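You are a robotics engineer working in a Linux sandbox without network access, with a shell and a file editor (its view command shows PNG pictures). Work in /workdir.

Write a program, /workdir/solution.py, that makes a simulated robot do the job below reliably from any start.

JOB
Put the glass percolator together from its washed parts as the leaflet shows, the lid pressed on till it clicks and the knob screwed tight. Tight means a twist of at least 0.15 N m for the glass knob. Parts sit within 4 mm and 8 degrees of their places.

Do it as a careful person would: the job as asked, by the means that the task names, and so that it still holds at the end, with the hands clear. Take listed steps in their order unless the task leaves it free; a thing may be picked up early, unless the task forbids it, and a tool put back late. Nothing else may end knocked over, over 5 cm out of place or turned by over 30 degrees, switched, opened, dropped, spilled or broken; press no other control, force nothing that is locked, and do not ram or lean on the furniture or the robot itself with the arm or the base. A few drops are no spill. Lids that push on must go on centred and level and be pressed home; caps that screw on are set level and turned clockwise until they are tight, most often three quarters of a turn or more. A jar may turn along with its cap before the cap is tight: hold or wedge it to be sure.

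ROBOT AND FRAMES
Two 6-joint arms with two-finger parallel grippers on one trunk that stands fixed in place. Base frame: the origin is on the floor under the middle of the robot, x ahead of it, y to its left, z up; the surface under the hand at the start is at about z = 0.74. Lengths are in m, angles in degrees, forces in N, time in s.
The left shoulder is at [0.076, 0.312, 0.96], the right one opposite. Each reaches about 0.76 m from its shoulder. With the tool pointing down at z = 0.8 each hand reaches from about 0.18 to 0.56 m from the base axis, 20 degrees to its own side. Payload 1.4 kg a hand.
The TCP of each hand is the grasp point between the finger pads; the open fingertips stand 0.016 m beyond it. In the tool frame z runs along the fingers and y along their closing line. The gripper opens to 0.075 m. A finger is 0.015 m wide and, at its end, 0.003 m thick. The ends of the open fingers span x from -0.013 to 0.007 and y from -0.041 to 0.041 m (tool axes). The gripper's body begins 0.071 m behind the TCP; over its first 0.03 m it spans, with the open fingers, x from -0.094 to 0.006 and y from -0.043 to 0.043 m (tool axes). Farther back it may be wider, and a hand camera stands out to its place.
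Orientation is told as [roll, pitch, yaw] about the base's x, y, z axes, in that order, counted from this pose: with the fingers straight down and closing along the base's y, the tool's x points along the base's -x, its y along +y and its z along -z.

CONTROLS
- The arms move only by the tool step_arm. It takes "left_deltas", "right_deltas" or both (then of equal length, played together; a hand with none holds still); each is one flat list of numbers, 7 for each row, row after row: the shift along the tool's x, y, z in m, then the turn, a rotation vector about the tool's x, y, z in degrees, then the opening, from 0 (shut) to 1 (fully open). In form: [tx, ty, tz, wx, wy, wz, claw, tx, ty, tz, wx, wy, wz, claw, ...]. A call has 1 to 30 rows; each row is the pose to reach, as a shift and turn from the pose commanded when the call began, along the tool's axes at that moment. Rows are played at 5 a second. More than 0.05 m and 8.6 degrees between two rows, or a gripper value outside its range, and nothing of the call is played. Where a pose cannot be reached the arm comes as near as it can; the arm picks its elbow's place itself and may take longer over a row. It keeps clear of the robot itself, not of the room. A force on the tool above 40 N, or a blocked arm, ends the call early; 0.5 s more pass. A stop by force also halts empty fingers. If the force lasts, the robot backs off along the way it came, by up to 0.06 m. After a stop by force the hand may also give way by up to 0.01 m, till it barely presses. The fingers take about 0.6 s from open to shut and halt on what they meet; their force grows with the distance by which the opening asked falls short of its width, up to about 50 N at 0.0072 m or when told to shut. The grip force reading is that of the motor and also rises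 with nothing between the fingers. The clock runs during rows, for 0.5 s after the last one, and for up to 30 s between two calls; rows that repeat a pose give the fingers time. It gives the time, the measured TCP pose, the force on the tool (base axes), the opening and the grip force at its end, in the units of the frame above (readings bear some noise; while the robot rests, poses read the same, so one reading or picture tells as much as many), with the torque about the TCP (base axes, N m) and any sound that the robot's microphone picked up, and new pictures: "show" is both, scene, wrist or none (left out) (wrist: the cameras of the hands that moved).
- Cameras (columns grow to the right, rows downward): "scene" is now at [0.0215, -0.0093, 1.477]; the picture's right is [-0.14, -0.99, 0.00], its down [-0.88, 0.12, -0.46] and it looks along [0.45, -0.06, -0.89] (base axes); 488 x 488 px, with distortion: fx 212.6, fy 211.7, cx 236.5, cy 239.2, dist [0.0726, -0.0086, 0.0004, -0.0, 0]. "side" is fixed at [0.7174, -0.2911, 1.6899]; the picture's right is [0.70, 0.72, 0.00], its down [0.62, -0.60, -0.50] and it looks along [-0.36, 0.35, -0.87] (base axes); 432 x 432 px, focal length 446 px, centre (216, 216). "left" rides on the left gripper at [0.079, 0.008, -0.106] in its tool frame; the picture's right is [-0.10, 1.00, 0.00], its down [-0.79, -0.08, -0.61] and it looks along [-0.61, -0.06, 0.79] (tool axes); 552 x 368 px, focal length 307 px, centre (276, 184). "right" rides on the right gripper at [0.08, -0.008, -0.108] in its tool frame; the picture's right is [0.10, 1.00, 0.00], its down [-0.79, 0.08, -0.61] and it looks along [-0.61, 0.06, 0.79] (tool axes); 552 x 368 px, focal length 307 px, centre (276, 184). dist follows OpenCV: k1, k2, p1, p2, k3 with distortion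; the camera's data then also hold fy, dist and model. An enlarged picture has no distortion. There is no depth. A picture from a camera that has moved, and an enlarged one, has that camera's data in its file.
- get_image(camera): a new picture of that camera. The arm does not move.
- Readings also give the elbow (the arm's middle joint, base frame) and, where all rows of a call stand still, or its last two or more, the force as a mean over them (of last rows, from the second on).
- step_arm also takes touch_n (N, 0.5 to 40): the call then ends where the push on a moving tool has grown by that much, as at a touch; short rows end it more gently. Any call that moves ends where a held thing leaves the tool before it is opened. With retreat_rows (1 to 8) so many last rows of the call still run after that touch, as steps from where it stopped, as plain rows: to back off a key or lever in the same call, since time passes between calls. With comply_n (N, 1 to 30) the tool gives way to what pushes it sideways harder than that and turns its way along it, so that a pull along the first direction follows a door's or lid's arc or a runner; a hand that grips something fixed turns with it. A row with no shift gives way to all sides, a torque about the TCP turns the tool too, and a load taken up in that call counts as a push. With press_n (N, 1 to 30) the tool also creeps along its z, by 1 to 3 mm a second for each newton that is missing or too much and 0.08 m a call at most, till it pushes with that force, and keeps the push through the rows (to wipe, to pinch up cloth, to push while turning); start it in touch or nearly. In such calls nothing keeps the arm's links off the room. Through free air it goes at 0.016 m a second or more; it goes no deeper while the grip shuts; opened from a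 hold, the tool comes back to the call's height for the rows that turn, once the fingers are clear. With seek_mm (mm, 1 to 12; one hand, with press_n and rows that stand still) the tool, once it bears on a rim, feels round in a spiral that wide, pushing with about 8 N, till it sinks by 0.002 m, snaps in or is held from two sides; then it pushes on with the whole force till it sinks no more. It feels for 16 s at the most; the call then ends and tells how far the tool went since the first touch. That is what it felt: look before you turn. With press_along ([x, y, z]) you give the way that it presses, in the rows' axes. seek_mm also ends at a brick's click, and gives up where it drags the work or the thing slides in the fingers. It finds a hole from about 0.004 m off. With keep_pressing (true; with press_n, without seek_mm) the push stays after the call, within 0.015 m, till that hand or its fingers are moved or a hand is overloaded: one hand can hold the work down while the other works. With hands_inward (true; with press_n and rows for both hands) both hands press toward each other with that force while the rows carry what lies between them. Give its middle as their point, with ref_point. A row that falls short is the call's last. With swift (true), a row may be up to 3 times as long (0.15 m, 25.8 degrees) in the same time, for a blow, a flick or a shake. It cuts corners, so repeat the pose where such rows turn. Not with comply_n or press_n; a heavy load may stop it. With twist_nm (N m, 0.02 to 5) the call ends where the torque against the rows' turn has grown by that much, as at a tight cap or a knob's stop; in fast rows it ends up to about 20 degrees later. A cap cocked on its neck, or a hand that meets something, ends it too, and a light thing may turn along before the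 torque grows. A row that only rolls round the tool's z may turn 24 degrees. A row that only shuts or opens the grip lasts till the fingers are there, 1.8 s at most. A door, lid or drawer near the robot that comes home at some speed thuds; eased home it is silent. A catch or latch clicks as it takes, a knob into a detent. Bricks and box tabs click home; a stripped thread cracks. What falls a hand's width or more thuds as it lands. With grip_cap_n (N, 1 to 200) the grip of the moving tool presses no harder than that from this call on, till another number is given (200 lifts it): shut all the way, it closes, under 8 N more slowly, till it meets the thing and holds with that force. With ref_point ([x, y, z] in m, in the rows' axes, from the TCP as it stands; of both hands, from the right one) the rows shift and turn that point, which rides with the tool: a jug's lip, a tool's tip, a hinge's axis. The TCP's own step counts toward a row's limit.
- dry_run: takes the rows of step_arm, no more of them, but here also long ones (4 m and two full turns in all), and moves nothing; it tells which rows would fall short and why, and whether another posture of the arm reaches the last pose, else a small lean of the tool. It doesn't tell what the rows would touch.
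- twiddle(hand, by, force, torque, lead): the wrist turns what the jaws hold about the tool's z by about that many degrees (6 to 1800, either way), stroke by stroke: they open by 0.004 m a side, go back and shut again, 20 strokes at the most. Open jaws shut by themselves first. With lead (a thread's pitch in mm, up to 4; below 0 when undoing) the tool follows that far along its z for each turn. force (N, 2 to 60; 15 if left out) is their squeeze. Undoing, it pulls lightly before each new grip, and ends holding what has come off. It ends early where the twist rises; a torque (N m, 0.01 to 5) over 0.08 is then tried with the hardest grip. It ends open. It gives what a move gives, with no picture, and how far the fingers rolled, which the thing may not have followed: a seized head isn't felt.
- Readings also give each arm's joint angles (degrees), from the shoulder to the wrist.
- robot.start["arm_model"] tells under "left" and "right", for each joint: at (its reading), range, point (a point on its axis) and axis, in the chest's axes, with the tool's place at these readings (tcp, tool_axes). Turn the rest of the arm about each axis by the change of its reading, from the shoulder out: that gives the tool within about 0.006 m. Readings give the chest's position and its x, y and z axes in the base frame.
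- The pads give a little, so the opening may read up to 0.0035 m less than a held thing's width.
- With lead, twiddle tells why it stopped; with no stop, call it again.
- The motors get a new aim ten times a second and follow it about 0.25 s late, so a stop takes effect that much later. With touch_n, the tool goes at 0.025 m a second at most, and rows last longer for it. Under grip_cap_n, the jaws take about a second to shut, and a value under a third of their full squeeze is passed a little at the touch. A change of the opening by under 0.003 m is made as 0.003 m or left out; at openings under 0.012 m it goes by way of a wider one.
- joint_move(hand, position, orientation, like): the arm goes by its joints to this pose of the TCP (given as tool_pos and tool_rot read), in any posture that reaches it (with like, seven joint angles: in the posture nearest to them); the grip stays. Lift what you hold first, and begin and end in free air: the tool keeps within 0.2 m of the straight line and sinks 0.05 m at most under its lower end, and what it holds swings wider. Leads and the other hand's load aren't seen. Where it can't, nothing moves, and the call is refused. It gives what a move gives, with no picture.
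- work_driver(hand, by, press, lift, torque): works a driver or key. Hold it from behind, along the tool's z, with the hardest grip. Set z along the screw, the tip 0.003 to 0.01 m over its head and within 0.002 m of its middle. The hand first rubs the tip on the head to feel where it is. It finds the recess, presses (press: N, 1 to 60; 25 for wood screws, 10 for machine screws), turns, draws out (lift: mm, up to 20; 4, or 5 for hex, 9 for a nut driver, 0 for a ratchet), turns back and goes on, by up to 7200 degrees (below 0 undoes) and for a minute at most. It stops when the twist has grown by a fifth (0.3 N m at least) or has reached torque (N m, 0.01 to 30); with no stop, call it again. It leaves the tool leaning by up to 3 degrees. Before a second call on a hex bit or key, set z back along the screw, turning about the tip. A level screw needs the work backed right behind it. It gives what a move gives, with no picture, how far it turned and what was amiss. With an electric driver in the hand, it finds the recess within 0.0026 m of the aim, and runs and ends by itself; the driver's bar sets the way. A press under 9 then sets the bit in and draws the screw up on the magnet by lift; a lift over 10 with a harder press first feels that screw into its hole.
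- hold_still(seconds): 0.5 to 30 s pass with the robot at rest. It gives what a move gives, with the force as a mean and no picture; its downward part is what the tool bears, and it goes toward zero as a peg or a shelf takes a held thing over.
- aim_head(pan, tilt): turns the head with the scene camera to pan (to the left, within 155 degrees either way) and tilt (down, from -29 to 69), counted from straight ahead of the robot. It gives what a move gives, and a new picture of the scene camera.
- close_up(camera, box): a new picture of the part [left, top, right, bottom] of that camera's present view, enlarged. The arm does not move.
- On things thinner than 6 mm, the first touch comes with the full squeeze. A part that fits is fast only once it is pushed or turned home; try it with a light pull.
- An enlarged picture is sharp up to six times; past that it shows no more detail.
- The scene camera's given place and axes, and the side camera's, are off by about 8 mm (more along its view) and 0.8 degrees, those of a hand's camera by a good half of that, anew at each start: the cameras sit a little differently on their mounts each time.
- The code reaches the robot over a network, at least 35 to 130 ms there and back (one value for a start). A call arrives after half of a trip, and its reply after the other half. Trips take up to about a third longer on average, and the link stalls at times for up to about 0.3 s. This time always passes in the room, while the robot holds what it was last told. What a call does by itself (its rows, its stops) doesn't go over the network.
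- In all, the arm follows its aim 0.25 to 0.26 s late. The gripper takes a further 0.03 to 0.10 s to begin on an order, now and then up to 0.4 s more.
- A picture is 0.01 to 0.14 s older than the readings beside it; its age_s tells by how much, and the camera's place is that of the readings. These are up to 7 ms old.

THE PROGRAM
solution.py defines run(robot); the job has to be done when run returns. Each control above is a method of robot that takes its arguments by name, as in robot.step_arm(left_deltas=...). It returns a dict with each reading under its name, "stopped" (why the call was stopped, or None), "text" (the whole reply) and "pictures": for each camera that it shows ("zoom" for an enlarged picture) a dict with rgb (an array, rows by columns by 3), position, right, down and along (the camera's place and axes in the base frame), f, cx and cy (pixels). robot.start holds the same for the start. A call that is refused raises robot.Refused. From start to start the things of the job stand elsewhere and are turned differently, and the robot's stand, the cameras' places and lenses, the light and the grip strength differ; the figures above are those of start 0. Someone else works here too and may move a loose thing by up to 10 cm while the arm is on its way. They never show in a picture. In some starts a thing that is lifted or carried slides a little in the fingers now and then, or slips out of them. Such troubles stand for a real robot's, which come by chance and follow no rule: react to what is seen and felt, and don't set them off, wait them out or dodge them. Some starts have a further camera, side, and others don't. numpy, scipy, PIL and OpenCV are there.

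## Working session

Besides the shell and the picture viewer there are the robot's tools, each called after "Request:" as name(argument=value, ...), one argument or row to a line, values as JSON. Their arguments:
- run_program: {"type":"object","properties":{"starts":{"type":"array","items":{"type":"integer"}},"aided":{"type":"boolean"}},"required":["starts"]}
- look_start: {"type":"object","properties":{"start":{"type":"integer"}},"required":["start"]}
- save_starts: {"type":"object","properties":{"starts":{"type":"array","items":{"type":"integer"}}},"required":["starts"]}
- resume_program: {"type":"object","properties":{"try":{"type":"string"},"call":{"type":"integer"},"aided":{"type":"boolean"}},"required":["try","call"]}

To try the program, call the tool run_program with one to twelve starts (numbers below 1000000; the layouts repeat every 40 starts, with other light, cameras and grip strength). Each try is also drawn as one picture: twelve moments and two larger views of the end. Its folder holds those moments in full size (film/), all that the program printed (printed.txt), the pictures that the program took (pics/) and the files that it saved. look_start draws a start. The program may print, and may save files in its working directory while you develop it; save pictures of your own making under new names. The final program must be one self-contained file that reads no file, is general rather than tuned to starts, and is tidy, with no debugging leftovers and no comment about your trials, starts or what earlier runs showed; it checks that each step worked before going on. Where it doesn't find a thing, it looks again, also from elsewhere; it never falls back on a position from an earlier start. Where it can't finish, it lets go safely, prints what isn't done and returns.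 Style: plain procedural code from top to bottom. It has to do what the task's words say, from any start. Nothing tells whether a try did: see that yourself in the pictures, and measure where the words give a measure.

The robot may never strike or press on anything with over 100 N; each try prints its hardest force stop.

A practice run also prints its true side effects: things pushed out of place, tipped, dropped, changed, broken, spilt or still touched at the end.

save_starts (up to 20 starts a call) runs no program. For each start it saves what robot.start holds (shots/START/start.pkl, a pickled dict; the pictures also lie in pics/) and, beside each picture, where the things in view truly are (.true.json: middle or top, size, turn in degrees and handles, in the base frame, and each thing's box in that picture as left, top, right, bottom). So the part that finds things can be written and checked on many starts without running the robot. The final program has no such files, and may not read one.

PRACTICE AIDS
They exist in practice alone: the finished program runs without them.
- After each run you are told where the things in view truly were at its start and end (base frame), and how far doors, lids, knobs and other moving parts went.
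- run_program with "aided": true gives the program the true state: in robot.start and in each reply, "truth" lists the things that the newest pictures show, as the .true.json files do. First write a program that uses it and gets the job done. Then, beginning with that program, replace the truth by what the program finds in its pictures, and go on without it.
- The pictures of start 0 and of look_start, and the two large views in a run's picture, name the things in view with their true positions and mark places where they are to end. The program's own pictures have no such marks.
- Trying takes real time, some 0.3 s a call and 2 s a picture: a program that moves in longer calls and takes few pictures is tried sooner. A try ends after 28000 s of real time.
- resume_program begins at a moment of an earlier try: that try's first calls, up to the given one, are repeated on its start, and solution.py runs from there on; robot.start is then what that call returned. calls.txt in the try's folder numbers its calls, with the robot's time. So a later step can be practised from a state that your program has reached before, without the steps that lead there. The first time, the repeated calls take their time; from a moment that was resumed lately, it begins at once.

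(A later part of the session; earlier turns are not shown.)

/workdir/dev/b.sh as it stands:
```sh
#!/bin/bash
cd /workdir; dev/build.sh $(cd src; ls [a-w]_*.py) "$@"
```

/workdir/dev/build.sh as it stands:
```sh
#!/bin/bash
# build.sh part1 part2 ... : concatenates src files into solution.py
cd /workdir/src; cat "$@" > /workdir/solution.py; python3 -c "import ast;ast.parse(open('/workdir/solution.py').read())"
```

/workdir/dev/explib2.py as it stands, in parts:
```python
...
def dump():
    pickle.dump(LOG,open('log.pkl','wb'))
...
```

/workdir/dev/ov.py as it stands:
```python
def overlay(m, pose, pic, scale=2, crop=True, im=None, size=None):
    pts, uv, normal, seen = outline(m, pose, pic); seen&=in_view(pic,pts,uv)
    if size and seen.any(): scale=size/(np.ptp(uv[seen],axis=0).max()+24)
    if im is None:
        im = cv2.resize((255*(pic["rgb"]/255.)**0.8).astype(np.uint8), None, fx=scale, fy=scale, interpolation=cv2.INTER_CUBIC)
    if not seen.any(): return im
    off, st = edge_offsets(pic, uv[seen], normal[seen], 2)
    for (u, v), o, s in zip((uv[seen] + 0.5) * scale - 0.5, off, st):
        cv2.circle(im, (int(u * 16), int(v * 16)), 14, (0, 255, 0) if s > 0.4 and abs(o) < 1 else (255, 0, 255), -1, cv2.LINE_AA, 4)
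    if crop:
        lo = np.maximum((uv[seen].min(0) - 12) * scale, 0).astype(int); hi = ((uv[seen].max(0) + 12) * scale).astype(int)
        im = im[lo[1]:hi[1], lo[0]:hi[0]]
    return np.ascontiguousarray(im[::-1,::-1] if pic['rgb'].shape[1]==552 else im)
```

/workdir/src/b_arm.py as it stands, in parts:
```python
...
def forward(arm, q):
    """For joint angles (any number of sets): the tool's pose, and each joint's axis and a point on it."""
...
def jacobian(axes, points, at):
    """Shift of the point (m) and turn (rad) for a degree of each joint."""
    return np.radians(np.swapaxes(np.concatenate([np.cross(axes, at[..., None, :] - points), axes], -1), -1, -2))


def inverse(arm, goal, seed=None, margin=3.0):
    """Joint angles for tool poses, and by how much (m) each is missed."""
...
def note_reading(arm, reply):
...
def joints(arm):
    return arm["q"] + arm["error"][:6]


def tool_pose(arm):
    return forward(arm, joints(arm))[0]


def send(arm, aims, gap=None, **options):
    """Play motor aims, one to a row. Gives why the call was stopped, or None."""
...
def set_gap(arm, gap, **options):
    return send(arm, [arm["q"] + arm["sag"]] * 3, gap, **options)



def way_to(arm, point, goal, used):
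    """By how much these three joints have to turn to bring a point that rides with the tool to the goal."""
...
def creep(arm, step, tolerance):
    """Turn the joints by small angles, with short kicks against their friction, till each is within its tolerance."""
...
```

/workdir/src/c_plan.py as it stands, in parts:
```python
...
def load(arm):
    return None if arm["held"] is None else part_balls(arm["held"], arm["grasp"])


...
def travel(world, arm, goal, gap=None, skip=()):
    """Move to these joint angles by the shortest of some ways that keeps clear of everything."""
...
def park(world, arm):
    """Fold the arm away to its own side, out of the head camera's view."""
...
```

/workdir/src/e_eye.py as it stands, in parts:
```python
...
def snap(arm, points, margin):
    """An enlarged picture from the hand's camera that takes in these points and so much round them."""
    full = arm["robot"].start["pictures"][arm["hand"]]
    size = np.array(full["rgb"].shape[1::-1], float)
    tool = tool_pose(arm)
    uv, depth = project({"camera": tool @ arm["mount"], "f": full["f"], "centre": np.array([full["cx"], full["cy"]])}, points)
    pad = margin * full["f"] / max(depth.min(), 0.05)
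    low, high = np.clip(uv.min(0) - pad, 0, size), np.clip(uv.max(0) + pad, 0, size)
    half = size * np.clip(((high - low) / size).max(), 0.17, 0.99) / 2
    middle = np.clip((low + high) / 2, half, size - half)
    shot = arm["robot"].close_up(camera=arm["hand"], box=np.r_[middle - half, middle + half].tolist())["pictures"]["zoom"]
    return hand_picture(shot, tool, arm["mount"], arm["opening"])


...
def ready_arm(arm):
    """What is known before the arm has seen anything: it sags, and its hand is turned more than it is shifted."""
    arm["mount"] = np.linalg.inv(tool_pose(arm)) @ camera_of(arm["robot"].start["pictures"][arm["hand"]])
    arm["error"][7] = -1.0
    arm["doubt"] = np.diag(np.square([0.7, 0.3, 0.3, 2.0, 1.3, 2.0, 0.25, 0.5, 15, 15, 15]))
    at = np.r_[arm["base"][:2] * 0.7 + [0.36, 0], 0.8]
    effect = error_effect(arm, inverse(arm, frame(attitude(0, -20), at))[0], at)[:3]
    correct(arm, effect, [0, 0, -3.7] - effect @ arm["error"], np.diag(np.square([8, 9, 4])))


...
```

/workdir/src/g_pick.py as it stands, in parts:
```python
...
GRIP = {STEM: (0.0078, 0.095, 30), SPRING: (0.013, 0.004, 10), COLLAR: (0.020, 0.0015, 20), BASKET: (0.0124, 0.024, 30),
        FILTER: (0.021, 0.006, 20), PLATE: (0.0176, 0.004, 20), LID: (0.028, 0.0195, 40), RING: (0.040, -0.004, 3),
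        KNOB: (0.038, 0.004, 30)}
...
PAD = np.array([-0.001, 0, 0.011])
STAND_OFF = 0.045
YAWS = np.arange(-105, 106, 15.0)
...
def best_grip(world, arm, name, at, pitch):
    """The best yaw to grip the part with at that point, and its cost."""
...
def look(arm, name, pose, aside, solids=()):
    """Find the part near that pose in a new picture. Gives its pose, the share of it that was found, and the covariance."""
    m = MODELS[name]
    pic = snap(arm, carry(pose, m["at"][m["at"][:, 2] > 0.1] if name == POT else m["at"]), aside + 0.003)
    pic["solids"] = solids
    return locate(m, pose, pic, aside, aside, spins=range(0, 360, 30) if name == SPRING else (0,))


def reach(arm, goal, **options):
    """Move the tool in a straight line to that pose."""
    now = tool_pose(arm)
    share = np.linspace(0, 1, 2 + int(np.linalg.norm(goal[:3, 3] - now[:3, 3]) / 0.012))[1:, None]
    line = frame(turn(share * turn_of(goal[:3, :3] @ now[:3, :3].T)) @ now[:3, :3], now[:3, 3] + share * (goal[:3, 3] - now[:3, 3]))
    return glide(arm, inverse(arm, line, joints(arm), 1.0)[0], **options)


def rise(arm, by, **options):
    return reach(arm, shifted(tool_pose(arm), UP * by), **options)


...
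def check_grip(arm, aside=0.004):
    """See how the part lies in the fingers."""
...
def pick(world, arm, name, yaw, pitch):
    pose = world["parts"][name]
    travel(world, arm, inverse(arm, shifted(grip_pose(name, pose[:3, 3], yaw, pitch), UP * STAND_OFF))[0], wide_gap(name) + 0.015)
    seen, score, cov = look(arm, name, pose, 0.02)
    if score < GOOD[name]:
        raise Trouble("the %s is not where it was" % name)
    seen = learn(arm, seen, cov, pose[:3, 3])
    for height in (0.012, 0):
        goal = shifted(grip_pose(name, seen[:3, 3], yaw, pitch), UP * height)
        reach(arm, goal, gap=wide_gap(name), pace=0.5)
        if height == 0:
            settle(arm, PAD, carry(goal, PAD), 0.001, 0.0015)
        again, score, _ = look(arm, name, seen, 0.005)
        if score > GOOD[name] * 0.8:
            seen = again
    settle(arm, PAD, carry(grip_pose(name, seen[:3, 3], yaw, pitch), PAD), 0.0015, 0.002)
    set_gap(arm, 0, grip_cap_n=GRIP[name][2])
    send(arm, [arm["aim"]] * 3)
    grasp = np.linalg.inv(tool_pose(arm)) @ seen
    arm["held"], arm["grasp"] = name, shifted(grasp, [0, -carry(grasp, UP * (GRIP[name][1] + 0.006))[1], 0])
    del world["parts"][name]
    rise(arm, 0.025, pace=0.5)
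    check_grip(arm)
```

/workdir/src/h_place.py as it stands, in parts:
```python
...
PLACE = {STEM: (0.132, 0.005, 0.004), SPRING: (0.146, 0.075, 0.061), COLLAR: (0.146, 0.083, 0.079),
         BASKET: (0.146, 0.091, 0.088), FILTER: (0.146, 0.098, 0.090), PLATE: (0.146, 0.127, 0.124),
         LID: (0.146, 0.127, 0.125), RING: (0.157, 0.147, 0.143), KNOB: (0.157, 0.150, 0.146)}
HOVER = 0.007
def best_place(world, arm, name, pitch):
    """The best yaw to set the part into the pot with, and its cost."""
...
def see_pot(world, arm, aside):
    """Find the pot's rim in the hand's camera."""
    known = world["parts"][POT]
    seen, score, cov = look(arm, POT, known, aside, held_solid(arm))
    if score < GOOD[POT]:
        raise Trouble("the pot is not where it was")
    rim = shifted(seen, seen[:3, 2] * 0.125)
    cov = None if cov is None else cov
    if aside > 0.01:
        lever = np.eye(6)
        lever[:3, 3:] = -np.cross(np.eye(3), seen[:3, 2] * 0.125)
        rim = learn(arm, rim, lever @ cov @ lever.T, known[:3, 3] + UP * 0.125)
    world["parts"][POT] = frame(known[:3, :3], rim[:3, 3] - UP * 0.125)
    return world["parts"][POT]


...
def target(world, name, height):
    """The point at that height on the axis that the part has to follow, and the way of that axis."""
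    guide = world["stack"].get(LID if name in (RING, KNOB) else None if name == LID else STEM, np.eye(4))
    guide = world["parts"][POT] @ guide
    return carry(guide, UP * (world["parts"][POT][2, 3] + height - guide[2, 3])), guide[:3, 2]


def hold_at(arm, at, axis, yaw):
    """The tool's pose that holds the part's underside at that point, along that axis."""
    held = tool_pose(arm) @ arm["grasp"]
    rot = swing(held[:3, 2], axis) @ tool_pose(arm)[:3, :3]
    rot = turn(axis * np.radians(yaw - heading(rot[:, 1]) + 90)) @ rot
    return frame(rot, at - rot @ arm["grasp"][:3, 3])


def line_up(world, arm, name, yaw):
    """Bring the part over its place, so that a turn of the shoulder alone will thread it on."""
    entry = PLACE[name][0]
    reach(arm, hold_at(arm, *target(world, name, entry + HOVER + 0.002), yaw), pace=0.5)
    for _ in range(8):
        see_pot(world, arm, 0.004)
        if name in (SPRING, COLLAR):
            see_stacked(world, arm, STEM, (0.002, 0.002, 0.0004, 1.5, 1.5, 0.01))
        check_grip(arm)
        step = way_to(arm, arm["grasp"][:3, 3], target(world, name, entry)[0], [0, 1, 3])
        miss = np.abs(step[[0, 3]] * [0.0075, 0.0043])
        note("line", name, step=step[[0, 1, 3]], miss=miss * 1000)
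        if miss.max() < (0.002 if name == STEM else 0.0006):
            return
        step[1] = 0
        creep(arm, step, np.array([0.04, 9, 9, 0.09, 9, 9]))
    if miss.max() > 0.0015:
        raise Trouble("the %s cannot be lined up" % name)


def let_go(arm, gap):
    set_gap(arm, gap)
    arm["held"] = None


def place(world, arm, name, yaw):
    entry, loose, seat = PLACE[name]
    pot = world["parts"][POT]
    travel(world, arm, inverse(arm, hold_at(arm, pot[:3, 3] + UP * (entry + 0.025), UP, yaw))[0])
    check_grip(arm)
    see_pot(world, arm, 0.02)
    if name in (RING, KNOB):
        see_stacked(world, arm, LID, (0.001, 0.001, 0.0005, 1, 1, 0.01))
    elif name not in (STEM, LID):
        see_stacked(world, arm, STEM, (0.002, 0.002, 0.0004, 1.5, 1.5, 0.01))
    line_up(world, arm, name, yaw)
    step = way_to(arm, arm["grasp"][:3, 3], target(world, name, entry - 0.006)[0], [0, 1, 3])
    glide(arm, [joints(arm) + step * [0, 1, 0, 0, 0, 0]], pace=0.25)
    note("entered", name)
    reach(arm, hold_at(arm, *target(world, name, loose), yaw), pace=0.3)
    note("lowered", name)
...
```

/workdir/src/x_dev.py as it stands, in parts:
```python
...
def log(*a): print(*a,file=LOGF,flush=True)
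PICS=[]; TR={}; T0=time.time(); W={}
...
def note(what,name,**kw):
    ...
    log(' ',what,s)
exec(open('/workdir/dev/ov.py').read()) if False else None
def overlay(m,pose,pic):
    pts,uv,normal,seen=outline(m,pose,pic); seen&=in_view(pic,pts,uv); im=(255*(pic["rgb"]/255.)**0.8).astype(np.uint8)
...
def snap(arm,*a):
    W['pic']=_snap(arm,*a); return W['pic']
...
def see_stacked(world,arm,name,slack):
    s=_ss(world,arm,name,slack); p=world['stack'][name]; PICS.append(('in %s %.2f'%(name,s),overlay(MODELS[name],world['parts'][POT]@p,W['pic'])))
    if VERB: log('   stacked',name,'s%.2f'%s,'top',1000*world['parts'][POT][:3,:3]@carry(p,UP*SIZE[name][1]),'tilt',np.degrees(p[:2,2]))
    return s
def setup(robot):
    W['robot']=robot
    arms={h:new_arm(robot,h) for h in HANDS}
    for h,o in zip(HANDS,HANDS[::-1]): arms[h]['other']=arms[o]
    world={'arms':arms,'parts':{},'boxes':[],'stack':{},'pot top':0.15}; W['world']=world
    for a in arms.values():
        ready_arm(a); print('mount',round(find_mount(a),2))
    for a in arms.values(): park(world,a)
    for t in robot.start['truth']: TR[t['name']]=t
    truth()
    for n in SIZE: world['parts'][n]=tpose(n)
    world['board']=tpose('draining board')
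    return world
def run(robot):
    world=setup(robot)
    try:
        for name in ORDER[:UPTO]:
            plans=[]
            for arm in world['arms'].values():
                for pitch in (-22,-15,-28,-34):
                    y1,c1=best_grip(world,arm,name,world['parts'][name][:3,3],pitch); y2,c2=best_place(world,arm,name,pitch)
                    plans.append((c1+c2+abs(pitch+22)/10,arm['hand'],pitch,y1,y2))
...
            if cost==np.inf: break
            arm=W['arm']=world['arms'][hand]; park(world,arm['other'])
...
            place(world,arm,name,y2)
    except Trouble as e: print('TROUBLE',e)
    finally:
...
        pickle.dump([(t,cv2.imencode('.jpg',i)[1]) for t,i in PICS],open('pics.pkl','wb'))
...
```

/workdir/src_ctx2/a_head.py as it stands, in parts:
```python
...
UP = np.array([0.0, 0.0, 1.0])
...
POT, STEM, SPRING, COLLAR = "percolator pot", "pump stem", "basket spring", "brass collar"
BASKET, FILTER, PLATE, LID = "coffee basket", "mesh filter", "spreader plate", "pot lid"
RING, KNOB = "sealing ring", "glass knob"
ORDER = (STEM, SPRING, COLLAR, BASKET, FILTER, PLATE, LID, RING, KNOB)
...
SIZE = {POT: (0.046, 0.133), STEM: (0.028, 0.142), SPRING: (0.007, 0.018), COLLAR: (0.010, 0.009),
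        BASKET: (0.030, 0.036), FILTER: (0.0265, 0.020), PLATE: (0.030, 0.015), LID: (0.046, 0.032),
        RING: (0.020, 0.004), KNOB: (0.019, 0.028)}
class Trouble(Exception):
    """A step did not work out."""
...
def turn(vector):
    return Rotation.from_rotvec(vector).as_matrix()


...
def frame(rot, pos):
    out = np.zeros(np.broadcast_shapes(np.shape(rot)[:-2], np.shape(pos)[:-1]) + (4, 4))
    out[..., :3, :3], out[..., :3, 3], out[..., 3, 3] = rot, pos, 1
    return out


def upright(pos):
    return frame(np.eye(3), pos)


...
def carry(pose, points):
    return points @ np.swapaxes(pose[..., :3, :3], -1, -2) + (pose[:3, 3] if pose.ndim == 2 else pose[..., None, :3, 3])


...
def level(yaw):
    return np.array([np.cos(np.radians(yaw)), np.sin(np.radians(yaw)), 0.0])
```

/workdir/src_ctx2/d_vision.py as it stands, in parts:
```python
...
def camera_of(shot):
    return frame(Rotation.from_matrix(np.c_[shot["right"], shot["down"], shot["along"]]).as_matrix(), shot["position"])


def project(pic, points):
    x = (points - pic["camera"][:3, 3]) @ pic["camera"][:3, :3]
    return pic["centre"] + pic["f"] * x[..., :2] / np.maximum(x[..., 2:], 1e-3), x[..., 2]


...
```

View /workdir/tmp/a.png

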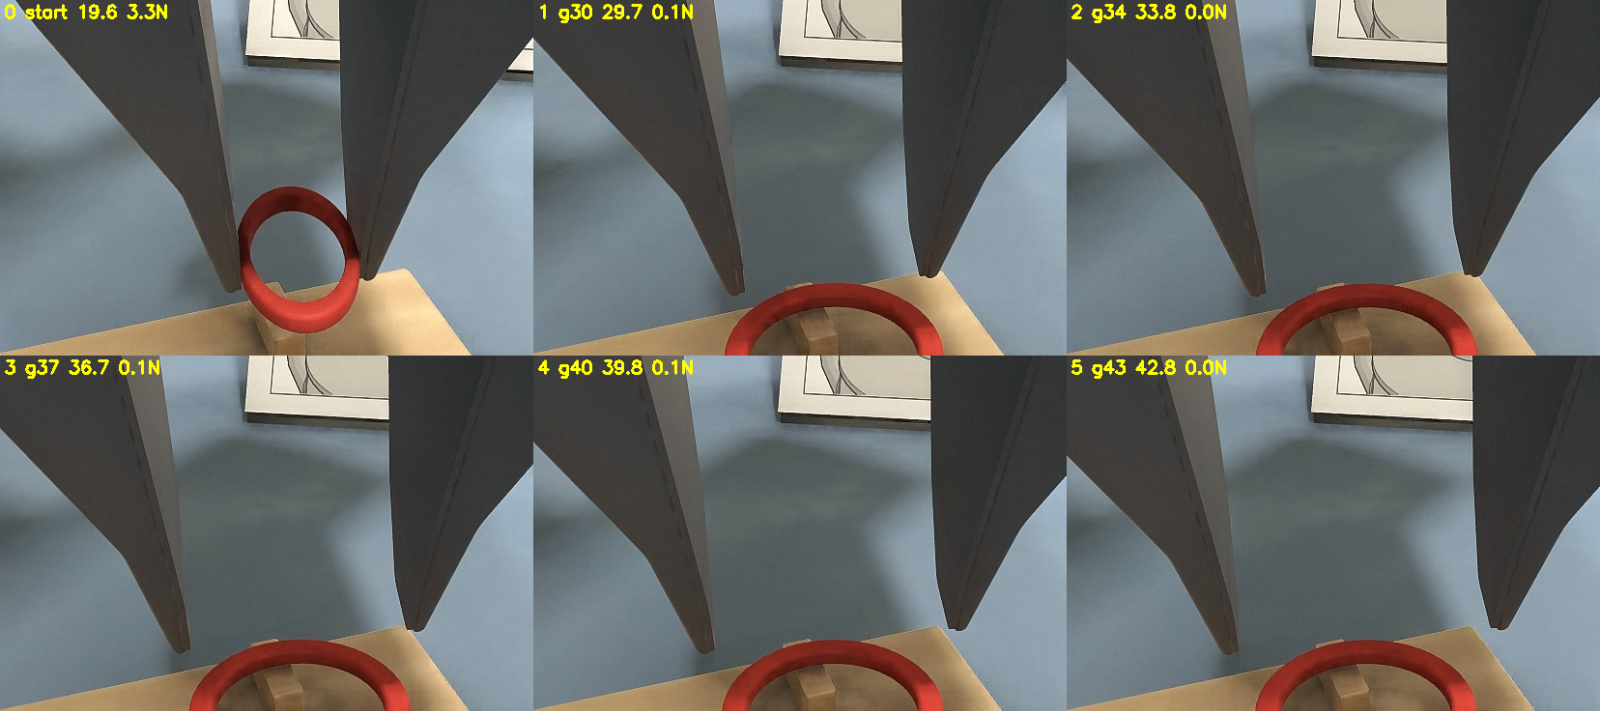

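```bash
cd /workdir && python3 - <<'E'
s=open('src/e_eye.py').read()
s=s.replace('''    full = arm["robot"].start["pictures"][arm["hand"]]
    size = np.array(full["rgb"].shape[1::-1], float)
    tool = tool_pose(arm)
    uv, depth = project({"camera": tool @ arm["mount"], "f": full["f"], "centre": np.array([full["cx"], full["cy"]])}, points)
    pad = margin * full["f"] / max(depth.min(), 0.05)
''','''    lens, size, tool = arm["lens"], arm["lens"]["size"], tool_pose(arm)
    uv, depth = project(dict(lens, camera=tool @ arm["mount"]), points)
    pad = margin * lens["f"] / max(depth.min(), 0.05)
''')
s=s.replace('''    arm["mount"] = np.linalg.inv(tool_pose(arm)) @ camera_of(arm["robot"].start["pictures"][arm["hand"]])
''','''    shot = arm["robot"].start["pictures"][arm["hand"]]
    arm["lens"] = {"f": shot["f"], "centre": np.array([shot["cx"], shot["cy"]]), "size": np.array(shot["rgb"].shape[1::-1], float)}
    arm["mount"] = np.linalg.inv(tool_pose(arm)) @ camera_of(shot)
''')
open('src/e_eye.py','w').write(s)

s=open('src/g_pick.py').read()
s=s.replace('''    m = MODELS[name]
    pic = snap(arm, carry(pose, m["at"][m["at"][:, 2] > 0.1] if name == POT''','''    m = MODELS[name]
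    if name == RING == arm["held"]:
        squash = arm["opening"] / GRIP[RING][0]
        m = dict(m, at=m["at"] * [squash ** -0.5, squash, 1], profile=m["profile"][:1] * [[0], [0]])
    pic = snap(arm, carry(pose, m["at"][m["at"][:, 2] > 0.1] if name == POT''')
s=s.replace('''    set_gap(arm, 0, grip_cap_n=GRIP[name][2])
    send(arm, [arm["aim"]] * 3)
    grasp = np.linalg.inv(tool_pose(arm)) @ seen
''','''    set_gap(arm, RING_GAP if name == RING else 0, grip_cap_n=GRIP[name][2])
    send(arm, [arm["aim"]] * 3)
    if name == RING:
        seen = frame(turn(UP * np.radians(yaw)), seen[:3, 3])
    grasp = np.linalg.inv(tool_pose(arm)) @ seen
''').replace("STAND_OFF = 0.045","RING_GAP = 0.0372\nSTAND_OFF = 0.045").replace("RING: (0.040, -0.004, 3)","RING: (0.0398, -0.003, 20)")
open('src/g_pick.py','w').write(s)

s=open('src/h_place.py').read()
a=s.index('def line_up')
s=s[:a]+'''def line_up(world, arm, name, yaw):
    """Bring the part over its place, so that a turn of the shoulder alone will thread it on."""
    entry = PLACE[name][0]
    reach(arm, hold_at(arm, *target(world, name, entry + HOVER), yaw), pace=0.5)
    for _ in range(8):
        check_grip(arm)
        see_pot(world, arm, 0.004)
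        step = way_to(arm, arm["grasp"][:3, 3], target(world, name, entry)[0], [0, 1, 3])
        miss = np.abs(step[[0, 3]] * [0.0075, 0.0043])
        note("line", name, step=step[[0, 1, 3]], miss=miss * 1000, q=arm["q"])
        if miss.max() < (0.002 if name == STEM else 0.0006):
            return
        step[1] = 0
        creep(arm, step, np.array([0.04, 9, 9, 0.09, 9, 9]))
    if miss.max() > 0.0015:
        raise Trouble("the %s cannot be lined up" % name)


def height_of(world, arm):
    """How high the held part's underside is above the pot's."""
    return (tool_pose(arm) @ arm["grasp"])[2, 3] - world["parts"][POT][2, 3]


def sink(world, arm, height):
    """Lower the held part to that height by the shoulder alone, pressing with a few newtons at most. Did it get there?"""
    start = arm["q"] + arm["sag"]
    name = arm["held"]
    step = way_to(arm, arm["grasp"][:3, 3], target(world, name, height)[0], [0, 1, 3])[1]
    shoulder = np.eye(6)[1]
    for lead in (0.7, 1.0, 1.3, 1.6):
        aims = [start + shoulder * (lead * arm["friction"][1] + share * step) for share in (0.3, 0.6, 0.8, 1, 1, 1)]
        send(arm, aims[0 if lead < 1 else 3:])
        if height_of(world, arm) < height + 0.002:
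            break
    send(arm, [arm["q"] + arm["sag"]])
    return height_of(world, arm) < height + 0.0025


def let_go(arm, gap):
    set_gap(arm, gap)
    arm["held"] = None


def place(world, arm, name, yaw):
    entry, loose, seat = PLACE[name]
    pot = world["parts"][POT]
    aside = level(yaw + 90) * (SIZE[name][0] + 0.015) * (1 if arm["hand"] == "left" else -1)
    travel(world, arm, inverse(arm, hold_at(arm, pot[:3, 3] + aside + UP * (entry + 0.02), UP, yaw))[0])
    check_grip(arm)
    see_pot(world, arm, 0.02)
    if name in (RING, KNOB):
        see_stacked(world, arm, LID, (0.001, 0.001, 0.0005, 1, 1, 0.01))
    elif name not in (STEM, LID):
        see_stacked(world, arm, STEM, (0.001, 0.001, 0.0004, 0.7, 0.7, 0.01))
    line_up(world, arm, name, yaw)
    entered = sink(world, arm, entry - 0.006)
    note("entered", name, ok=entered)
    if not entered:
        raise Trouble("the %s does not go on" % name)
    if loose < height_of(world, arm):
        reach(arm, hold_at(arm, *target(world, name, loose), yaw), pace=0.3)
    note("lowered", name)
    if name in HOOKS:
        HOOKS[name](world, arm, yaw)
    let_go(arm, GRIP[name][0] + 0.008)
    world["stack"][name] = upright(UP * seat)
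    rise(arm, max(0.03 + entry - loose - GRIP[name][1], 0.03), pace=0.5)
    note("released", name)
    see_pot(world, arm, 0.004)
    if name in (STEM, SPRING, COLLAR, BASKET, FILTER, PLATE):
        see_stacked(world, arm, STEM, (0.001, 0.001, 0.0004, 0.7, 0.7, 0.01))
    if name not in (STEM, SPRING):
        see_stacked(world, arm, name, (0.001, 0.001, 0.01, 2, 2, 0.01))
'''
s=s.replace("    cov = None if cov is None else cov\n","")
open('src/h_place.py','w').write(s)

s=open('src/x_dev.py').read()
a=s.index('def run(robot)')
s=s[:a]+'''class Count:
    def __init__(s,r): s.r=r; s.n=0; s.start=r.start; s.Refused=r.Refused
    def __getattr__(s,k):
        f=getattr(s.r,k)
        def g(**kw):
            s.n+=1; out=f(**kw)
            if k!='close_up' and k!='get_image' and (out.get('stopped') or re.search('click|thud|crack|sound|hear',out['text'])): log('  !!',s.n,out.get('stopped'),re.findall('.*(?:click|thud|crack|sound|hear).*',out['text']))
            return out
        return g
import re
def save(tag):
    w=W['world']
    for a in w['arms'].values(): a['robot']=None; a['reply']={k:v for k,v in a['reply'].items() if k!='pictures'}
    pickle.dump((w,TR,W.get('arm',{}).get('hand'),W.get('yaw')),open('state_%d.pkl'%W['robot'].n,'wb')); log('STATE',W['robot'].n,tag)
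    for a in w['arms'].values(): a['robot']=W['robot']
def restore(robot):
    import glob
    w,tr,hand,yaw=pickle.load(open(glob.glob('/workdir/runs/%s*/state_%d.pkl'%RESUME)[0],'rb')); TR.update(tr); robot.n=RESUME[1]
    W.update(robot=robot,world=w,arm=w['arms'].get(hand,{}),yaw=yaw)
    for a in w['arms'].values(): a['robot']=robot
    return w
HOOKS={LID:lambda *a:save('lid lowered'),KNOB:lambda *a:save('knob lowered')}
def job(world):
    for name in ORDER[:UPTO]:
        if name in world['stack']: continue
        save(name)
        plans=[]
        for arm in world['arms'].values():
            for pitch in (-22,-15,-28,-34):
                y1,c1=best_grip(world,arm,name,world['parts'][name][:3,3],pitch); y2,c2=best_place(world,arm,name,pitch)
                plans.append((c1+c2+abs(pitch+22)/10,arm['hand'],pitch,y1,y2))
        cost,hand,pitch,y1,y2=min(plans); log(name,hand,'cost %.1f pitch %d yaw %.0f %.0f'%(cost,pitch,y1,y2))
        if cost==np.inf: break
        arm=W['arm']=world['arms'][hand]; park(world,arm['other']); W['yaw']=y2
        pick(world,arm,name,y1,pitch); log('  grasp',arm['grasp'][:3,3]*1000,'open %.1f'%(arm['opening']*1000))
        place(world,arm,name,y2)
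def run(robot):
    robot=Count(robot)
    world=restore(robot) if RESUME else setup(robot)
    try: job(world)
    except Trouble as e: print('TROUBLE',e)
    finally:
        for a in world['arms'].values(): log(a['hand'],'err',a['error'],'kick',a['kick'].ravel())
        pickle.dump([(t,cv2.imencode('.jpg',i)[1]) for t,i in PICS],open('pics.pkl','wb'))
UPTO=9; VERB=True; RESUME=None
'''
s=s.replace("exec(open('/workdir/dev/ov.py').read()) if False else None\n","").replace("print('mount'","log('mount'")
s=s.replace("log('   stacked',name,'s%.2f'%s,'top',1000*world['parts'][POT][:3,:3]@carry(p,UP*SIZE[name][1]),'tilt',np.degrees(p[:2,2]))","log('   stacked',name,'s%.2f'%s,'top',1000*world['parts'][POT][:3,:3]@carry(p,UP*SIZE[name][1]),'z %.1f'%(p[2,3]*1000),'tilt',np.degrees(p[:2,2]))")
open('src/x_dev.py','w').write(s)
E
dev/b.sh x_dev.py
```

```text
(no output)
```

Request:
run_program(
  starts=[3],
  aided=true,
)

```text
start 3: the program crashed; ended at 59 s after 38 calls; force stops 0; side effects: pc stem is still touched; picture: runs/018_start3/film.png
truly, at the start (base frame, m): percolator pot middle [0.345, -0.108, 0.806], turned -61.0 degrees; pump stem middle [0.548, 0.309, 0.811], turned -114.0 degrees; basket spring middle [0.418, 0.291, 0.749], turned -108.0 degrees; brass collar middle [0.338, 0.378, 0.744], turned 102.0 degrees; coffee basket middle [0.504, -0.213, 0.758], turned -22.0 degrees; mesh filter middle [0.587, 0.078, 0.75], turned 167.0 degrees; spreader plate middle [0.269, 0.098, 0.748], turned -81.0 degrees; sealing ring middle [0.475, 0.118, 0.762], turned -59.0 degrees; pot lid middle [0.579, -0.358, 0.756], turned 129.0 degrees; glass knob middle [0.585, -0.21, 0.754], turned -136.0 degrees; draining board middle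 [0.449, 0.16, 0.75], turned -59.0 degrees
truly, at the end (base frame, m): percolator pot middle [0.345, -0.108, 0.806], turned -61.0 degrees; pump stem middle [0.338, -0.098, 0.938], turned -170.0 degrees; basket spring middle [0.418, 0.291, 0.749], turned -108.0 degrees; brass collar middle [0.338, 0.378, 0.744], turned 102.0 degrees; coffee basket middle [0.504, -0.213, 0.758], turned -22.0 degrees; mesh filter middle [0.587, 0.078, 0.75], turned 167.0 degrees; spreader plate middle [0.269, 0.098, 0.748], turned -81.0 degrees; sealing ring middle [0.475, 0.118, 0.762], turned -59.0 degrees; pot lid middle [0.579, -0.358, 0.756], turned 129.0 degrees; glass knob middle [0.585, -0.21, 0.754], turned -136.0 degrees; draining board middle [0.449, 0.16, 0.75], turned -59.0 degrees; leaflet middle [0.751, -0.027, 0.873], turned -89.0 degrees
Traceback (most recent call last):
numpy._core._exceptions._UFuncOutputCastingError: Cannot cast ufunc 'multiply' output from dtype('float64') to dtype('bool') with casting rule 'same_kind'

During handling of the above exception, another exception occurred:

Traceback (most recent call last):
  File "solution.py", line 1127, in run
    try: job(world)
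         ~~~^^^^^^^
  File "solution.py", line 1123, in job
    place(world,arm,name,y2)
    ~~~~~^^^^^^^^^^^^^^^^^^^
  File "solution.py", line 1014, in place
    note("entered", name, ok=entered)
    ~~~~^^^^^^^^^^^^^^^^^^^^^^^^^^^^^
  File "solution.py", line 1047, in note
    s=' '.join('%s=%s'%(k,np.round(v,2)) for k,v in kw.items())
  File "solution.py", line 1047, in <genexpr>
    s=' '.join('%s=%s'%(k,np.round(v,2)) for k,v in kw.items())
                          ~~~~~~~~^^^^^
numpy._core._exceptions._UFuncOutputCastingError: Cannot cast ufunc 'multiply' output from dtype('float64') to dtype('bool') with casting rule 'same_kind'
```

```bash
cd /workdir && grep -v "look\|line " runs/018_start3/log.txt | cut -c1-150
```

```text
mount 0.88
mount 0.9
STATE 11 pump stem
pump stem left cost 0.2 pitch -22 yaw 1 -55
  grasp [ 36.99  -0.41 104.99] open 6.7
left err [-0.08  0.08  0.06  2.57  0.02 -0.23  0.25 -1.04  8.71 -0.55 -8.8 ] kick [0.65 2.58 1.   1.48 1.15 0.92 0.52 1.6  1.   1.3  1.15 0.92]
right err [ 0.    0.02  0.02  0.16 -0.01  0.   -0.   -0.94 -0.87  0.13 -8.42] kick [0.52 1.6  1.   1.3  1.15 0.92 0.52 1.6  1.   1.3  1.15 0.92]
```

```bash
cd /workdir && sed -i 's/np.round(v,2)/np.round(1.0*v,2)/' src/x_dev.py && dev/b.sh x_dev.py
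```

```text
(no output)
```

Request:
run_program(
  starts=[3],
  aided=true,
)

```text
start 3: the program ran to its end; ended at 376 s after 270 calls; force stops 0; side effects: none; picture: runs/019_start3/film.png
truly, at the start (base frame, m): percolator pot middle [0.345, -0.108, 0.806], turned -61.0 degrees; pump stem middle [0.548, 0.309, 0.811], turned -114.0 degrees; basket spring middle [0.418, 0.291, 0.749], turned -108.0 degrees; brass collar middle [0.338, 0.378, 0.744], turned 102.0 degrees; coffee basket middle [0.504, -0.213, 0.758], turned -22.0 degrees; mesh filter middle [0.587, 0.078, 0.75], turned 167.0 degrees; spreader plate middle [0.269, 0.098, 0.748], turned -81.0 degrees; sealing ring middle [0.475, 0.118, 0.762], turned -59.0 degrees; pot lid middle [0.579, -0.358, 0.756], turned 129.0 degrees; glass knob middle [0.585, -0.21, 0.754], turned -136.0 degrees; draining board middle [0.449, 0.16, 0.75], turned -59.0 degrees
truly, at the end (base frame, m): percolator pot middle [0.345, -0.108, 0.806], turned -61.0 degrees; pump stem middle [0.338, -0.096, 0.815], turned -174.0 degrees; basket spring middle [0.337, -0.096, 0.811], turned -165.0 degrees; brass collar middle [0.337, -0.096, 0.824], turned 29.0 degrees; coffee basket middle [0.337, -0.096, 0.847], turned 2.0 degrees; mesh filter middle [0.337, -0.095, 0.841], turned 129.0 degrees; spreader plate middle [0.338, -0.095, 0.872], turned -108.0 degrees; sealing ring middle [0.475, 0.118, 0.762], turned -59.0 degrees; pot lid middle [0.339, -0.097, 0.882], turned 171.0 degrees; glass knob middle [0.585, -0.21, 0.754], turned -136.0 degrees; draining board middle [0.449, 0.16, 0.75], turned -59.0 degrees; leaflet middle [0.751, -0.027, 0.873], turned -89.0 degrees
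TROUBLE the pot is not where it was
```

```bash
cd /workdir && grep -v "look\|line " runs/019_start3/log.txt | cut -c1-150
```

```text
mount 0.88
mount 0.9
STATE 11 pump stem
pump stem left cost 0.2 pitch -22 yaw 1 -55
  grasp [ 37.39  -0.21 105.66] open 6.7
  entered ok=1.0 true-pot [-2.28  0.68] z 127 tilt 2 | bel [ -2.22   1.89 127.02] F [ 2. -2.  2.]
  lowered  true-pot [-1.28  1.68] z 4 tilt 1 | bel [ 1.09 -1.63  3.32] F [-1.  1. -1.]
  released  true-pot [-1.28  1.68] z 4 tilt 0 F [ 2. -2.  1.]
   stacked pump stem s0.48 top [ -0.53   0.82 146.03] z 4.0 tilt [-0.33  0.09]
STATE 40 basket spring
basket spring left cost 0.1 pitch -22 yaw -1 -55
  grasp [ 2.8  -0.04 19.96] open 12.7
   stacked pump stem s0.52 top [ -0.73   0.79 146.04] z 4.0 tilt [-0.34  0.08]
  entered ok=1.0 true-pot [-1.28  1.68] z 140 tilt 1 | bel [ -0.94   1.18 140.01] F [ 1. -2. -0.]
  lowered  true-pot [-2.28  0.68] z 78 tilt 1 | bel [-0.19 -0.34 77.45] F [-1.  1. -1.]
  released  true-pot [-2.28  0.68] z 62 tilt 0 F [ 2. -2.  1.]
   stacked pump stem s0.50 top [ -1.11   0.41 146.  ] z 4.0 tilt [-0.29 -0.  ]
STATE 73 brass collar
brass collar left cost 0.0 pitch -22 yaw 16 -55
  grasp [ 2.5  -0.08 19.14] open 19.1
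   stacked pump stem s0.54 top [ -1.12   0.52 146.07] z 4.1 tilt [-0.3  -0.01]
  entered ok=1.0 true-pot [-2.28  1.68] z 139 tilt 2 | bel [ -1.85   1.45 138.82] F [-1.  2. -0.]
  lowered  true-pot [-2.28  0.68] z 83 tilt 0 | bel [-0.54 -0.13 83.34] F [-0. -1. -0.]
  released  true-pot [-2.28  0.68] z 80 tilt 0 F [-1.  0. -1.]
   stacked pump stem s0.49 top [ -1.33   0.06 146.06] z 4.1 tilt [-0.27 -0.11]
   stacked brass collar s0.69 top [-2.59  0.69 90.15] z 81.1 tilt [-0.42  0.03]
STATE 122 coffee basket
coffee basket right cost 0.0 pitch -22 yaw 11 36
  grasp [10.36 -0.   38.41] open 11.8
   stacked pump stem s0.55 top [ -1.23   0.35 146.07] z 4.1 tilt [-0.05 -0.19]
  entered ok=1.0 true-pot [-3.28 -0.32] z 140 tilt 1 | bel [ -2.23  -0.74 140.96] F [-1.  0. -0.]
  lowered  true-pot [-2.28 -0.32] z 89 tilt 0 | bel [-0.92 -0.44 88.66] F [1. 1. 1.]
  released  true-pot [-2.28 -0.32] z 89 tilt 0 F [ 0.  0. -0.]
   stacked pump stem s0.45 top [ -0.98  -0.4  146.02] z 4.0 tilt [ 0.02 -0.32]
   stacked coffee basket s0.65 top [ -1.65  -0.68 124.58] z 88.6 tilt [-0.22 -0.05]
STATE 165 mesh filter
mesh filter left cost 0.0 pitch -22 yaw -23 -55
  grasp [ 4.19 -0.07 22.79] open 19.9
   stacked pump stem s0.51 top [ -1.24  -0.72 146.08] z 4.1 tilt [-0.01 -0.41]
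  entered ok=1.0 true-pot [-2.28  0.68] z 141 tilt 1 | bel [ -1.56   0.73 141.29] F [-1.  1. -2.]
  lowered  true-pot [-1.28  2.68] z 93 tilt 4 | bel [-0.87 -0.06 93.92] F [-0. -0.  0.]
  released  true-pot [-2.28  2.68] z 91 tilt 0 F [ 0. -0.  0.]
   stacked pump stem s0.45 top [ -0.56   0.99 146.02] z 4.0 tilt [-0.37 -0.06]
   stacked mesh filter s0.47 top [ -0.78   0.25 108.83] z 88.8 tilt [-0.27 -0.12]
STATE 202 spreader plate
spreader plate right cost 0.0 pitch -22 yaw 62 36
  grasp [ 1.12 -0.07 21.26] open 16.9
   stacked pump stem s0.39 top [ -0.71   1.27 146.11] z 4.1 tilt [-0.38  0.  ]
  entered ok=1.0 true-pot [-1.28  1.68] z 140 tilt 1 | bel [ -1.4    0.95 141.74] F [-1.  0. -1.]
  lowered  true-pot [-1.28  2.68] z 127 tilt 0 | bel [ -0.74   1.54 128.23] F [-0.  1.  0.]
  released  true-pot [-1.28  2.68] z 125 tilt 0 F [ 0. -1.  0.]
   stacked pump stem s0.47 top [ -0.76   1.26 146.05] z 4.1 tilt [-0.44 -0.03]
   stacked spreader plate s0.55 top [ -1.41   1.13 140.85] z 125.9 tilt [ 0.12 -0.15]
STATE 242 pot lid
pot lid right cost 0.0 pitch -22 yaw -6 36
  grasp [ 8.15  0.01 34.13] open 29.0
  entered ok=1.0 true-pot [-1.28 -0.32] z 137 tilt 2 | bel [ -0.74  -0.99 139.54] F [-0. -0. -0.]
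  lowered  true-pot [-0.28  0.68] z 128 tilt 0 | bel [  0.15   0.51 128.5 ] F [-1. -0.  0.]
STATE 266 lid lowered
  released  true-pot [-0.28  0.68] z 126 tilt 0 F [-0. -1.  0.]
left err [ 0.02  0.43  0.16  2.33  0.24 -0.92  0.32 -1.06  7.94 -1.32 -5.73] kick [0.76 1.54 1.   1.35 1.15 0.92 0.62 1.85 1.   1.84 1.15 0.92]
right err [-0.04  0.28 -0.08 -1.26 -1.11  1.45 -0.03 -0.68 -7.55 -3.98 -2.76] kick [0.62 1.77 1.   1.29 1.15 0.92 0.68 1.6  1.   1.21 1.15 0.92]
```

```bash
cd /workdir && cat > src/y_t.py <<'E'
RESUME=('019',266)
def job(world):
    arm=W['arm']; robot=W['robot']
    for n in (8,14,20,26,30):
        down=(tool_pose(arm)[:3,:3].T@-UP).tolist(); q0=arm['q']; p0=tool_pose(arm)@arm['grasp']
        r=robot.step_arm(**{arm['hand']+'_deltas':[0]*7*15},press_n=n,press_along=down); note_reading(arm,r); p=tool_pose(arm)@arm['grasp']
        print(n,r['stopped'],'F',arm['force'],'d',1000*(p-p0)[:3,3],'dq',arm['q']-q0,'tilt',np.degrees(p[:2,2]))
        if n==8: print(r['text'][:600])
        note('pressed',LID); check_grip(arm); print('  grasp',arm['grasp'][:3,3]*1000)
        if 'click' in r['text']: print(r['text'][:500]); break
E
dev/b.sh x_dev.py y_t.py
```

```text
(no output)
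```

Request:
resume_program(
  try="019_start3",
  call=266,
  aided=true,
)

```text
start 3: the program ran to its end; ended at 393 s after 16 calls; force stops 0; side effects: pc lid is still touched; picture: runs/020_start3/film.png
truly, at the start (base frame, m): percolator pot middle [0.345, -0.108, 0.806], turned -61.0 degrees; pump stem middle [0.548, 0.309, 0.811], turned -114.0 degrees; basket spring middle [0.418, 0.291, 0.749], turned -108.0 degrees; brass collar middle [0.338, 0.378, 0.744], turned 102.0 degrees; coffee basket middle [0.504, -0.213, 0.758], turned -22.0 degrees; mesh filter middle [0.587, 0.078, 0.75], turned 167.0 degrees; spreader plate middle [0.269, 0.098, 0.748], turned -81.0 degrees; sealing ring middle [0.475, 0.118, 0.762], turned -59.0 degrees; pot lid middle [0.579, -0.358, 0.756], turned 129.0 degrees; glass knob middle [0.585, -0.21, 0.754], turned -136.0 degrees; draining board middle [0.449, 0.16, 0.75], turned -59.0 degrees
truly, at the end (base frame, m): percolator pot middle [0.391, -0.076, 0.806], turned -60.0 degrees; pump stem middle [0.383, -0.065, 0.815], turned -174.0 degrees; basket spring middle [0.382, -0.065, 0.811], turned -165.0 degrees; brass collar middle [0.382, -0.065, 0.824], turned 29.0 degrees; coffee basket middle [0.382, -0.065, 0.847], turned 2.0 degrees; mesh filter middle [0.382, -0.064, 0.841], turned 130.0 degrees; spreader plate middle [0.383, -0.064, 0.872], turned -108.0 degrees; sealing ring middle [0.475, 0.118, 0.762], turned -59.0 degrees; pot lid middle [0.384, -0.065, 0.881], turned 172.0 degrees; glass knob middle [0.585, -0.21, 0.754], turned -136.0 degrees; draining board middle [0.449, 0.16, 0.75], turned -59.0 degrees; leaflet middle [0.751, -0.027, 0.873], turned -89.0 degrees
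8 None F [-1.2 -0.2  9.2] d [ 1.38  0.56 -2.8 ] dq [-0.04  0.03  0.75 -1.28  0.02 -0.01] tilt [-0.42 -0.27]
clock: 376.3
left_tool_pos: [0.1062, 0.5044, 0.9963]
left_tool_rot: [1.8, -2.8, 75.8]
left_contact_force: [-0.4, -0.8, 0.1]
left_mean force: [-0.25, -0.34, 0.08]
left_torque: [0.01, 0.05, -0.03]
left_finger_gap: 0.0286
left_finger_force: 0.0
left_joint angles: [-75.9, -6.5, 0.0, 106.7, 77.1, 91.8, -0.1]
left_elbow: [0.058, 0.2899, 1.2218]
right_tool_pos: [0.3408, -0.1027, 0.8992]
right_tool_rot: [-1.1, -20.8, 37.2]
right_contact_force: [-1.2, -0.2, 9.2]
right_mean force: [-0.83, -0.48, 7.27]
right_torque: [-0.05, 0.05, -0.01]
right_finger_gap: 0.029
right_finger_force: 35.9
right_joint angles:
  grasp [ 8.43 -0.04 34.05]
14 None F [-2.1 -1.3 13.9] d [ 0.58  0.55 -0.8 ] dq [ 0.06 -0.27  0.63 -0.89  0.07  0.01] tilt [-0.38 -0.1 ]
  grasp [ 8.78 -0.07 33.85]
20 None F [-5.4 -3.  20.6] d [ 0.47  0.16 -1.16] dq [-0.04 -0.52  1.07 -1.31 -0.03  0.01] tilt [-0.37 -0.11]
  grasp [ 9.16 -0.08 33.56]
26 None F [-7.5 -5.6 25.4] d [ 1.08  0.45 -2.05] dq [-0.04 -0.29  1.02 -1.49  0.02  0.09] tilt [-0.32 -0.  ]
  grasp [ 9.79 -0.08 33.14]
30 None F [-7.6 -5.3 26.5] d [46.89 32.72 -2.77] dq [ -0.01   2.21   2.94 -17.35   0.11  -0.1 ] tilt [-9.1  -6.11]
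  grasp [14.78 -0.09 30.54]
```

```bash
cd /workdir && cat runs/020_start3/log.txt | cut -c1-250
```

```text
  pressed  true-pot [0.72 0.68] z 126 tilt 0 | bel [  1.53   1.06 125.71] F [-1. -0.  9.]
   look pot lid s0.71 d [-0.1  -0.09  0.01] tilt [0.09 0.15]
  pressed  true-pot [0.72 1.68] z 126 tilt 0 | bel [  1.87   1.4  124.92] F [-2. -1. 14.]
   look pot lid s0.71 d [-0.13 -0.12  0.05] tilt [0.24 0.36]
  !! 273 None ['heard: snap']
  pressed  true-pot [-0.28  0.68] z 125 tilt 0 | bel [  2.03   1.3  123.81] F [-5. -3. 21.]
   look pot lid s0.68 d [-0.18 -0.12  0.11] tilt [0.28 0.45]
  pressed  true-pot [0.72 0.68] z 125 tilt 0 | bel [  2.73   1.47 121.87] F [-8. -6. 25.]
   look pot lid s0.66 d [-0.26 -0.2   0.13] tilt [0.85 0.82]
  pressed  true-pot [-1.1   0.78] z 125 tilt 0 | bel [ 49.02  33.75 119.23] F [-8. -5. 26.]
   look pot lid s0.37 d [-2.51 -1.93 -0.53] tilt [-1.57 -0.95]
   look pot lid s0.63 d [-1.55 -1.13 -0.58] tilt [0.92 1.13]
left err [ 0.02  0.43  0.16  2.33  0.24 -0.92  0.32 -1.06  7.94 -1.32 -5.73] kick [0.76 1.54 1.   1.35 1.15 0.92 0.62 1.85 1.   1.84 1.15 0.92]
right err [-0.04  0.28 -0.08 -1.26 -1.11  1.45 -0.03 -0.68 -7.55 -3.98 -2.76] kick [0.62 1.77 1.   1.29 1.15 0.92 0.68 1.6  1.   1.21 1.15 0.92]
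```

```bash
cd /workdir && grep -n "heard" -r runs/020_start3/*.txt | head; cat > src/y_t.py <<'E'
RESUME=('019',266)
def job(world):
    arm=W['arm']; robot=W['robot']; K=np.radians([80,80,80,10,10,10.]); p00=tool_pose(arm)@arm['grasp']
    for n in (4,8,11,14,16,18,20,24,28):
        pose,ax,pt=forward(arm,joints(arm)); at=carry(pose,carry(arm['grasp'],UP*0.025))
        J=np.degrees(jacobian(ax,pt,at)); aim=arm['q']+arm['sag']+J[2]*-n/K
        send(arm,np.linspace(arm['aim'],aim,3).tolist()+[aim]*3); r=arm['reply']
        pose,ax,pt=forward(arm,joints(arm)); J=np.degrees(jacobian(ax,pt,pose[:3,3])); h=arm['hand']
        tau=J.T@np.r_[r[h+'_mean force'],r[h+'_torque']]; p=tool_pose(arm)@arm['grasp']
        print(n,'F',np.array(r[h+'_mean force']),'d',1000*(p-p00)[:3,3],'off',arm['q']-aim,'K',np.round(tau/np.radians(arm['q']+arm['sag']-aim)),r.get('heard'))
    note('pressed',LID)
E
dev/b.sh x_dev.py y_t.py
```

```text
runs/020_start3/log.txt:5:  !! 273 None ['heard: snap']
```

Request:
resume_program(
  try="019_start3",
  call=266,
  aided=true,
)

```text
start 3: the program ran to its end; ended at 389 s after 10 calls; force stops 0; side effects: pc lid is still touched; picture: runs/021_start3/film.png
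truly, at the start (base frame, m): percolator pot middle [0.345, -0.108, 0.806], turned -61.0 degrees; pump stem middle [0.548, 0.309, 0.811], turned -114.0 degrees; basket spring middle [0.418, 0.291, 0.749], turned -108.0 degrees; brass collar middle [0.338, 0.378, 0.744], turned 102.0 degrees; coffee basket middle [0.504, -0.213, 0.758], turned -22.0 degrees; mesh filter middle [0.587, 0.078, 0.75], turned 167.0 degrees; spreader plate middle [0.269, 0.098, 0.748], turned -81.0 degrees; sealing ring middle [0.475, 0.118, 0.762], turned -59.0 degrees; pot lid middle [0.579, -0.358, 0.756], turned 129.0 degrees; glass knob middle [0.585, -0.21, 0.754], turned -136.0 degrees; draining board middle [0.449, 0.16, 0.75], turned -59.0 degrees
truly, at the end (base frame, m): percolator pot middle [0.344, -0.108, 0.806], turned -60.0 degrees; sealing ring middle [0.475, 0.118, 0.762], turned -59.0 degrees; pot lid middle [0.338, -0.097, 0.881], turned 171.0 degrees; glass knob middle [0.585, -0.21, 0.754], turned -136.0 degrees; draining board middle [0.449, 0.16, 0.75], turned -59.0 degrees; leaflet middle [0.751, -0.027, 0.873], turned -89.0 degrees
4 F [-0.03  0.08  0.17] d [-0.71 -0.69 -0.54] off [-0.07 -0.81 -0.48 -0.94  0.04  0.05] K [-129.    3.    3.    0. 1691. 1753.] None
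8 F [0.76 1.68 2.04] d [-1.49 -1.43 -2.71] off [-0.1  -1.5  -1.26 -2.26 -0.01  0.06] K [-314.   28.   39.   12.  128.  168.] None
11 F [0.22 0.58 7.63] d [-1.41 -1.77 -3.23] off [-0.1  -2.46 -1.9  -3.13  0.03  0.05] K [ -67.   59.   62.   10. -291.  246.] None
14 F [-0.33  0.24 11.  ] d [-1.95 -1.85 -3.55] off [ 0.03 -3.19 -2.55 -3.87  0.11  0.05] K [ 68.  64.  63.   8. -33. 263.] None
16 F [ 0.62  0.57 12.92] d [-2.07 -2.3  -3.89] off [-0.1  -3.66 -2.95 -4.43  0.04 -0.05] K [   -2.    66.    70.    11. -1950.     2.] None
18 F [ 0.24  0.48 15.68] d [-2.49 -2.53 -5.02] off [-0.14 -3.99 -3.36 -4.99 -0.08  0.05] K [ -35.   73.   72.   10.  -13. -605.] snap
20 F [-0.73 -0.71 18.03] d [-3.03 -2.71 -5.25] off [ 0.01 -4.62 -3.76 -5.38  0.1   0.05] K [-132.   72.   68.    7.   50.   38.] None
24 F [ 0.4   0.07 21.09] d [-5.03 -4.26 -8.49] off [-0.1  -5.21 -4.38 -6.39  0.04  0.05] K [ 113.   75.   74.    9. -251.  333.] None
28 F [ 0.35  0.24 24.17] d [ -6.47  -5.36 -11.16] off [-0.1  -6.17 -5.14 -7.11  0.03  0.05] K [  55.   73.   72.    9. -408.  631.] None
```

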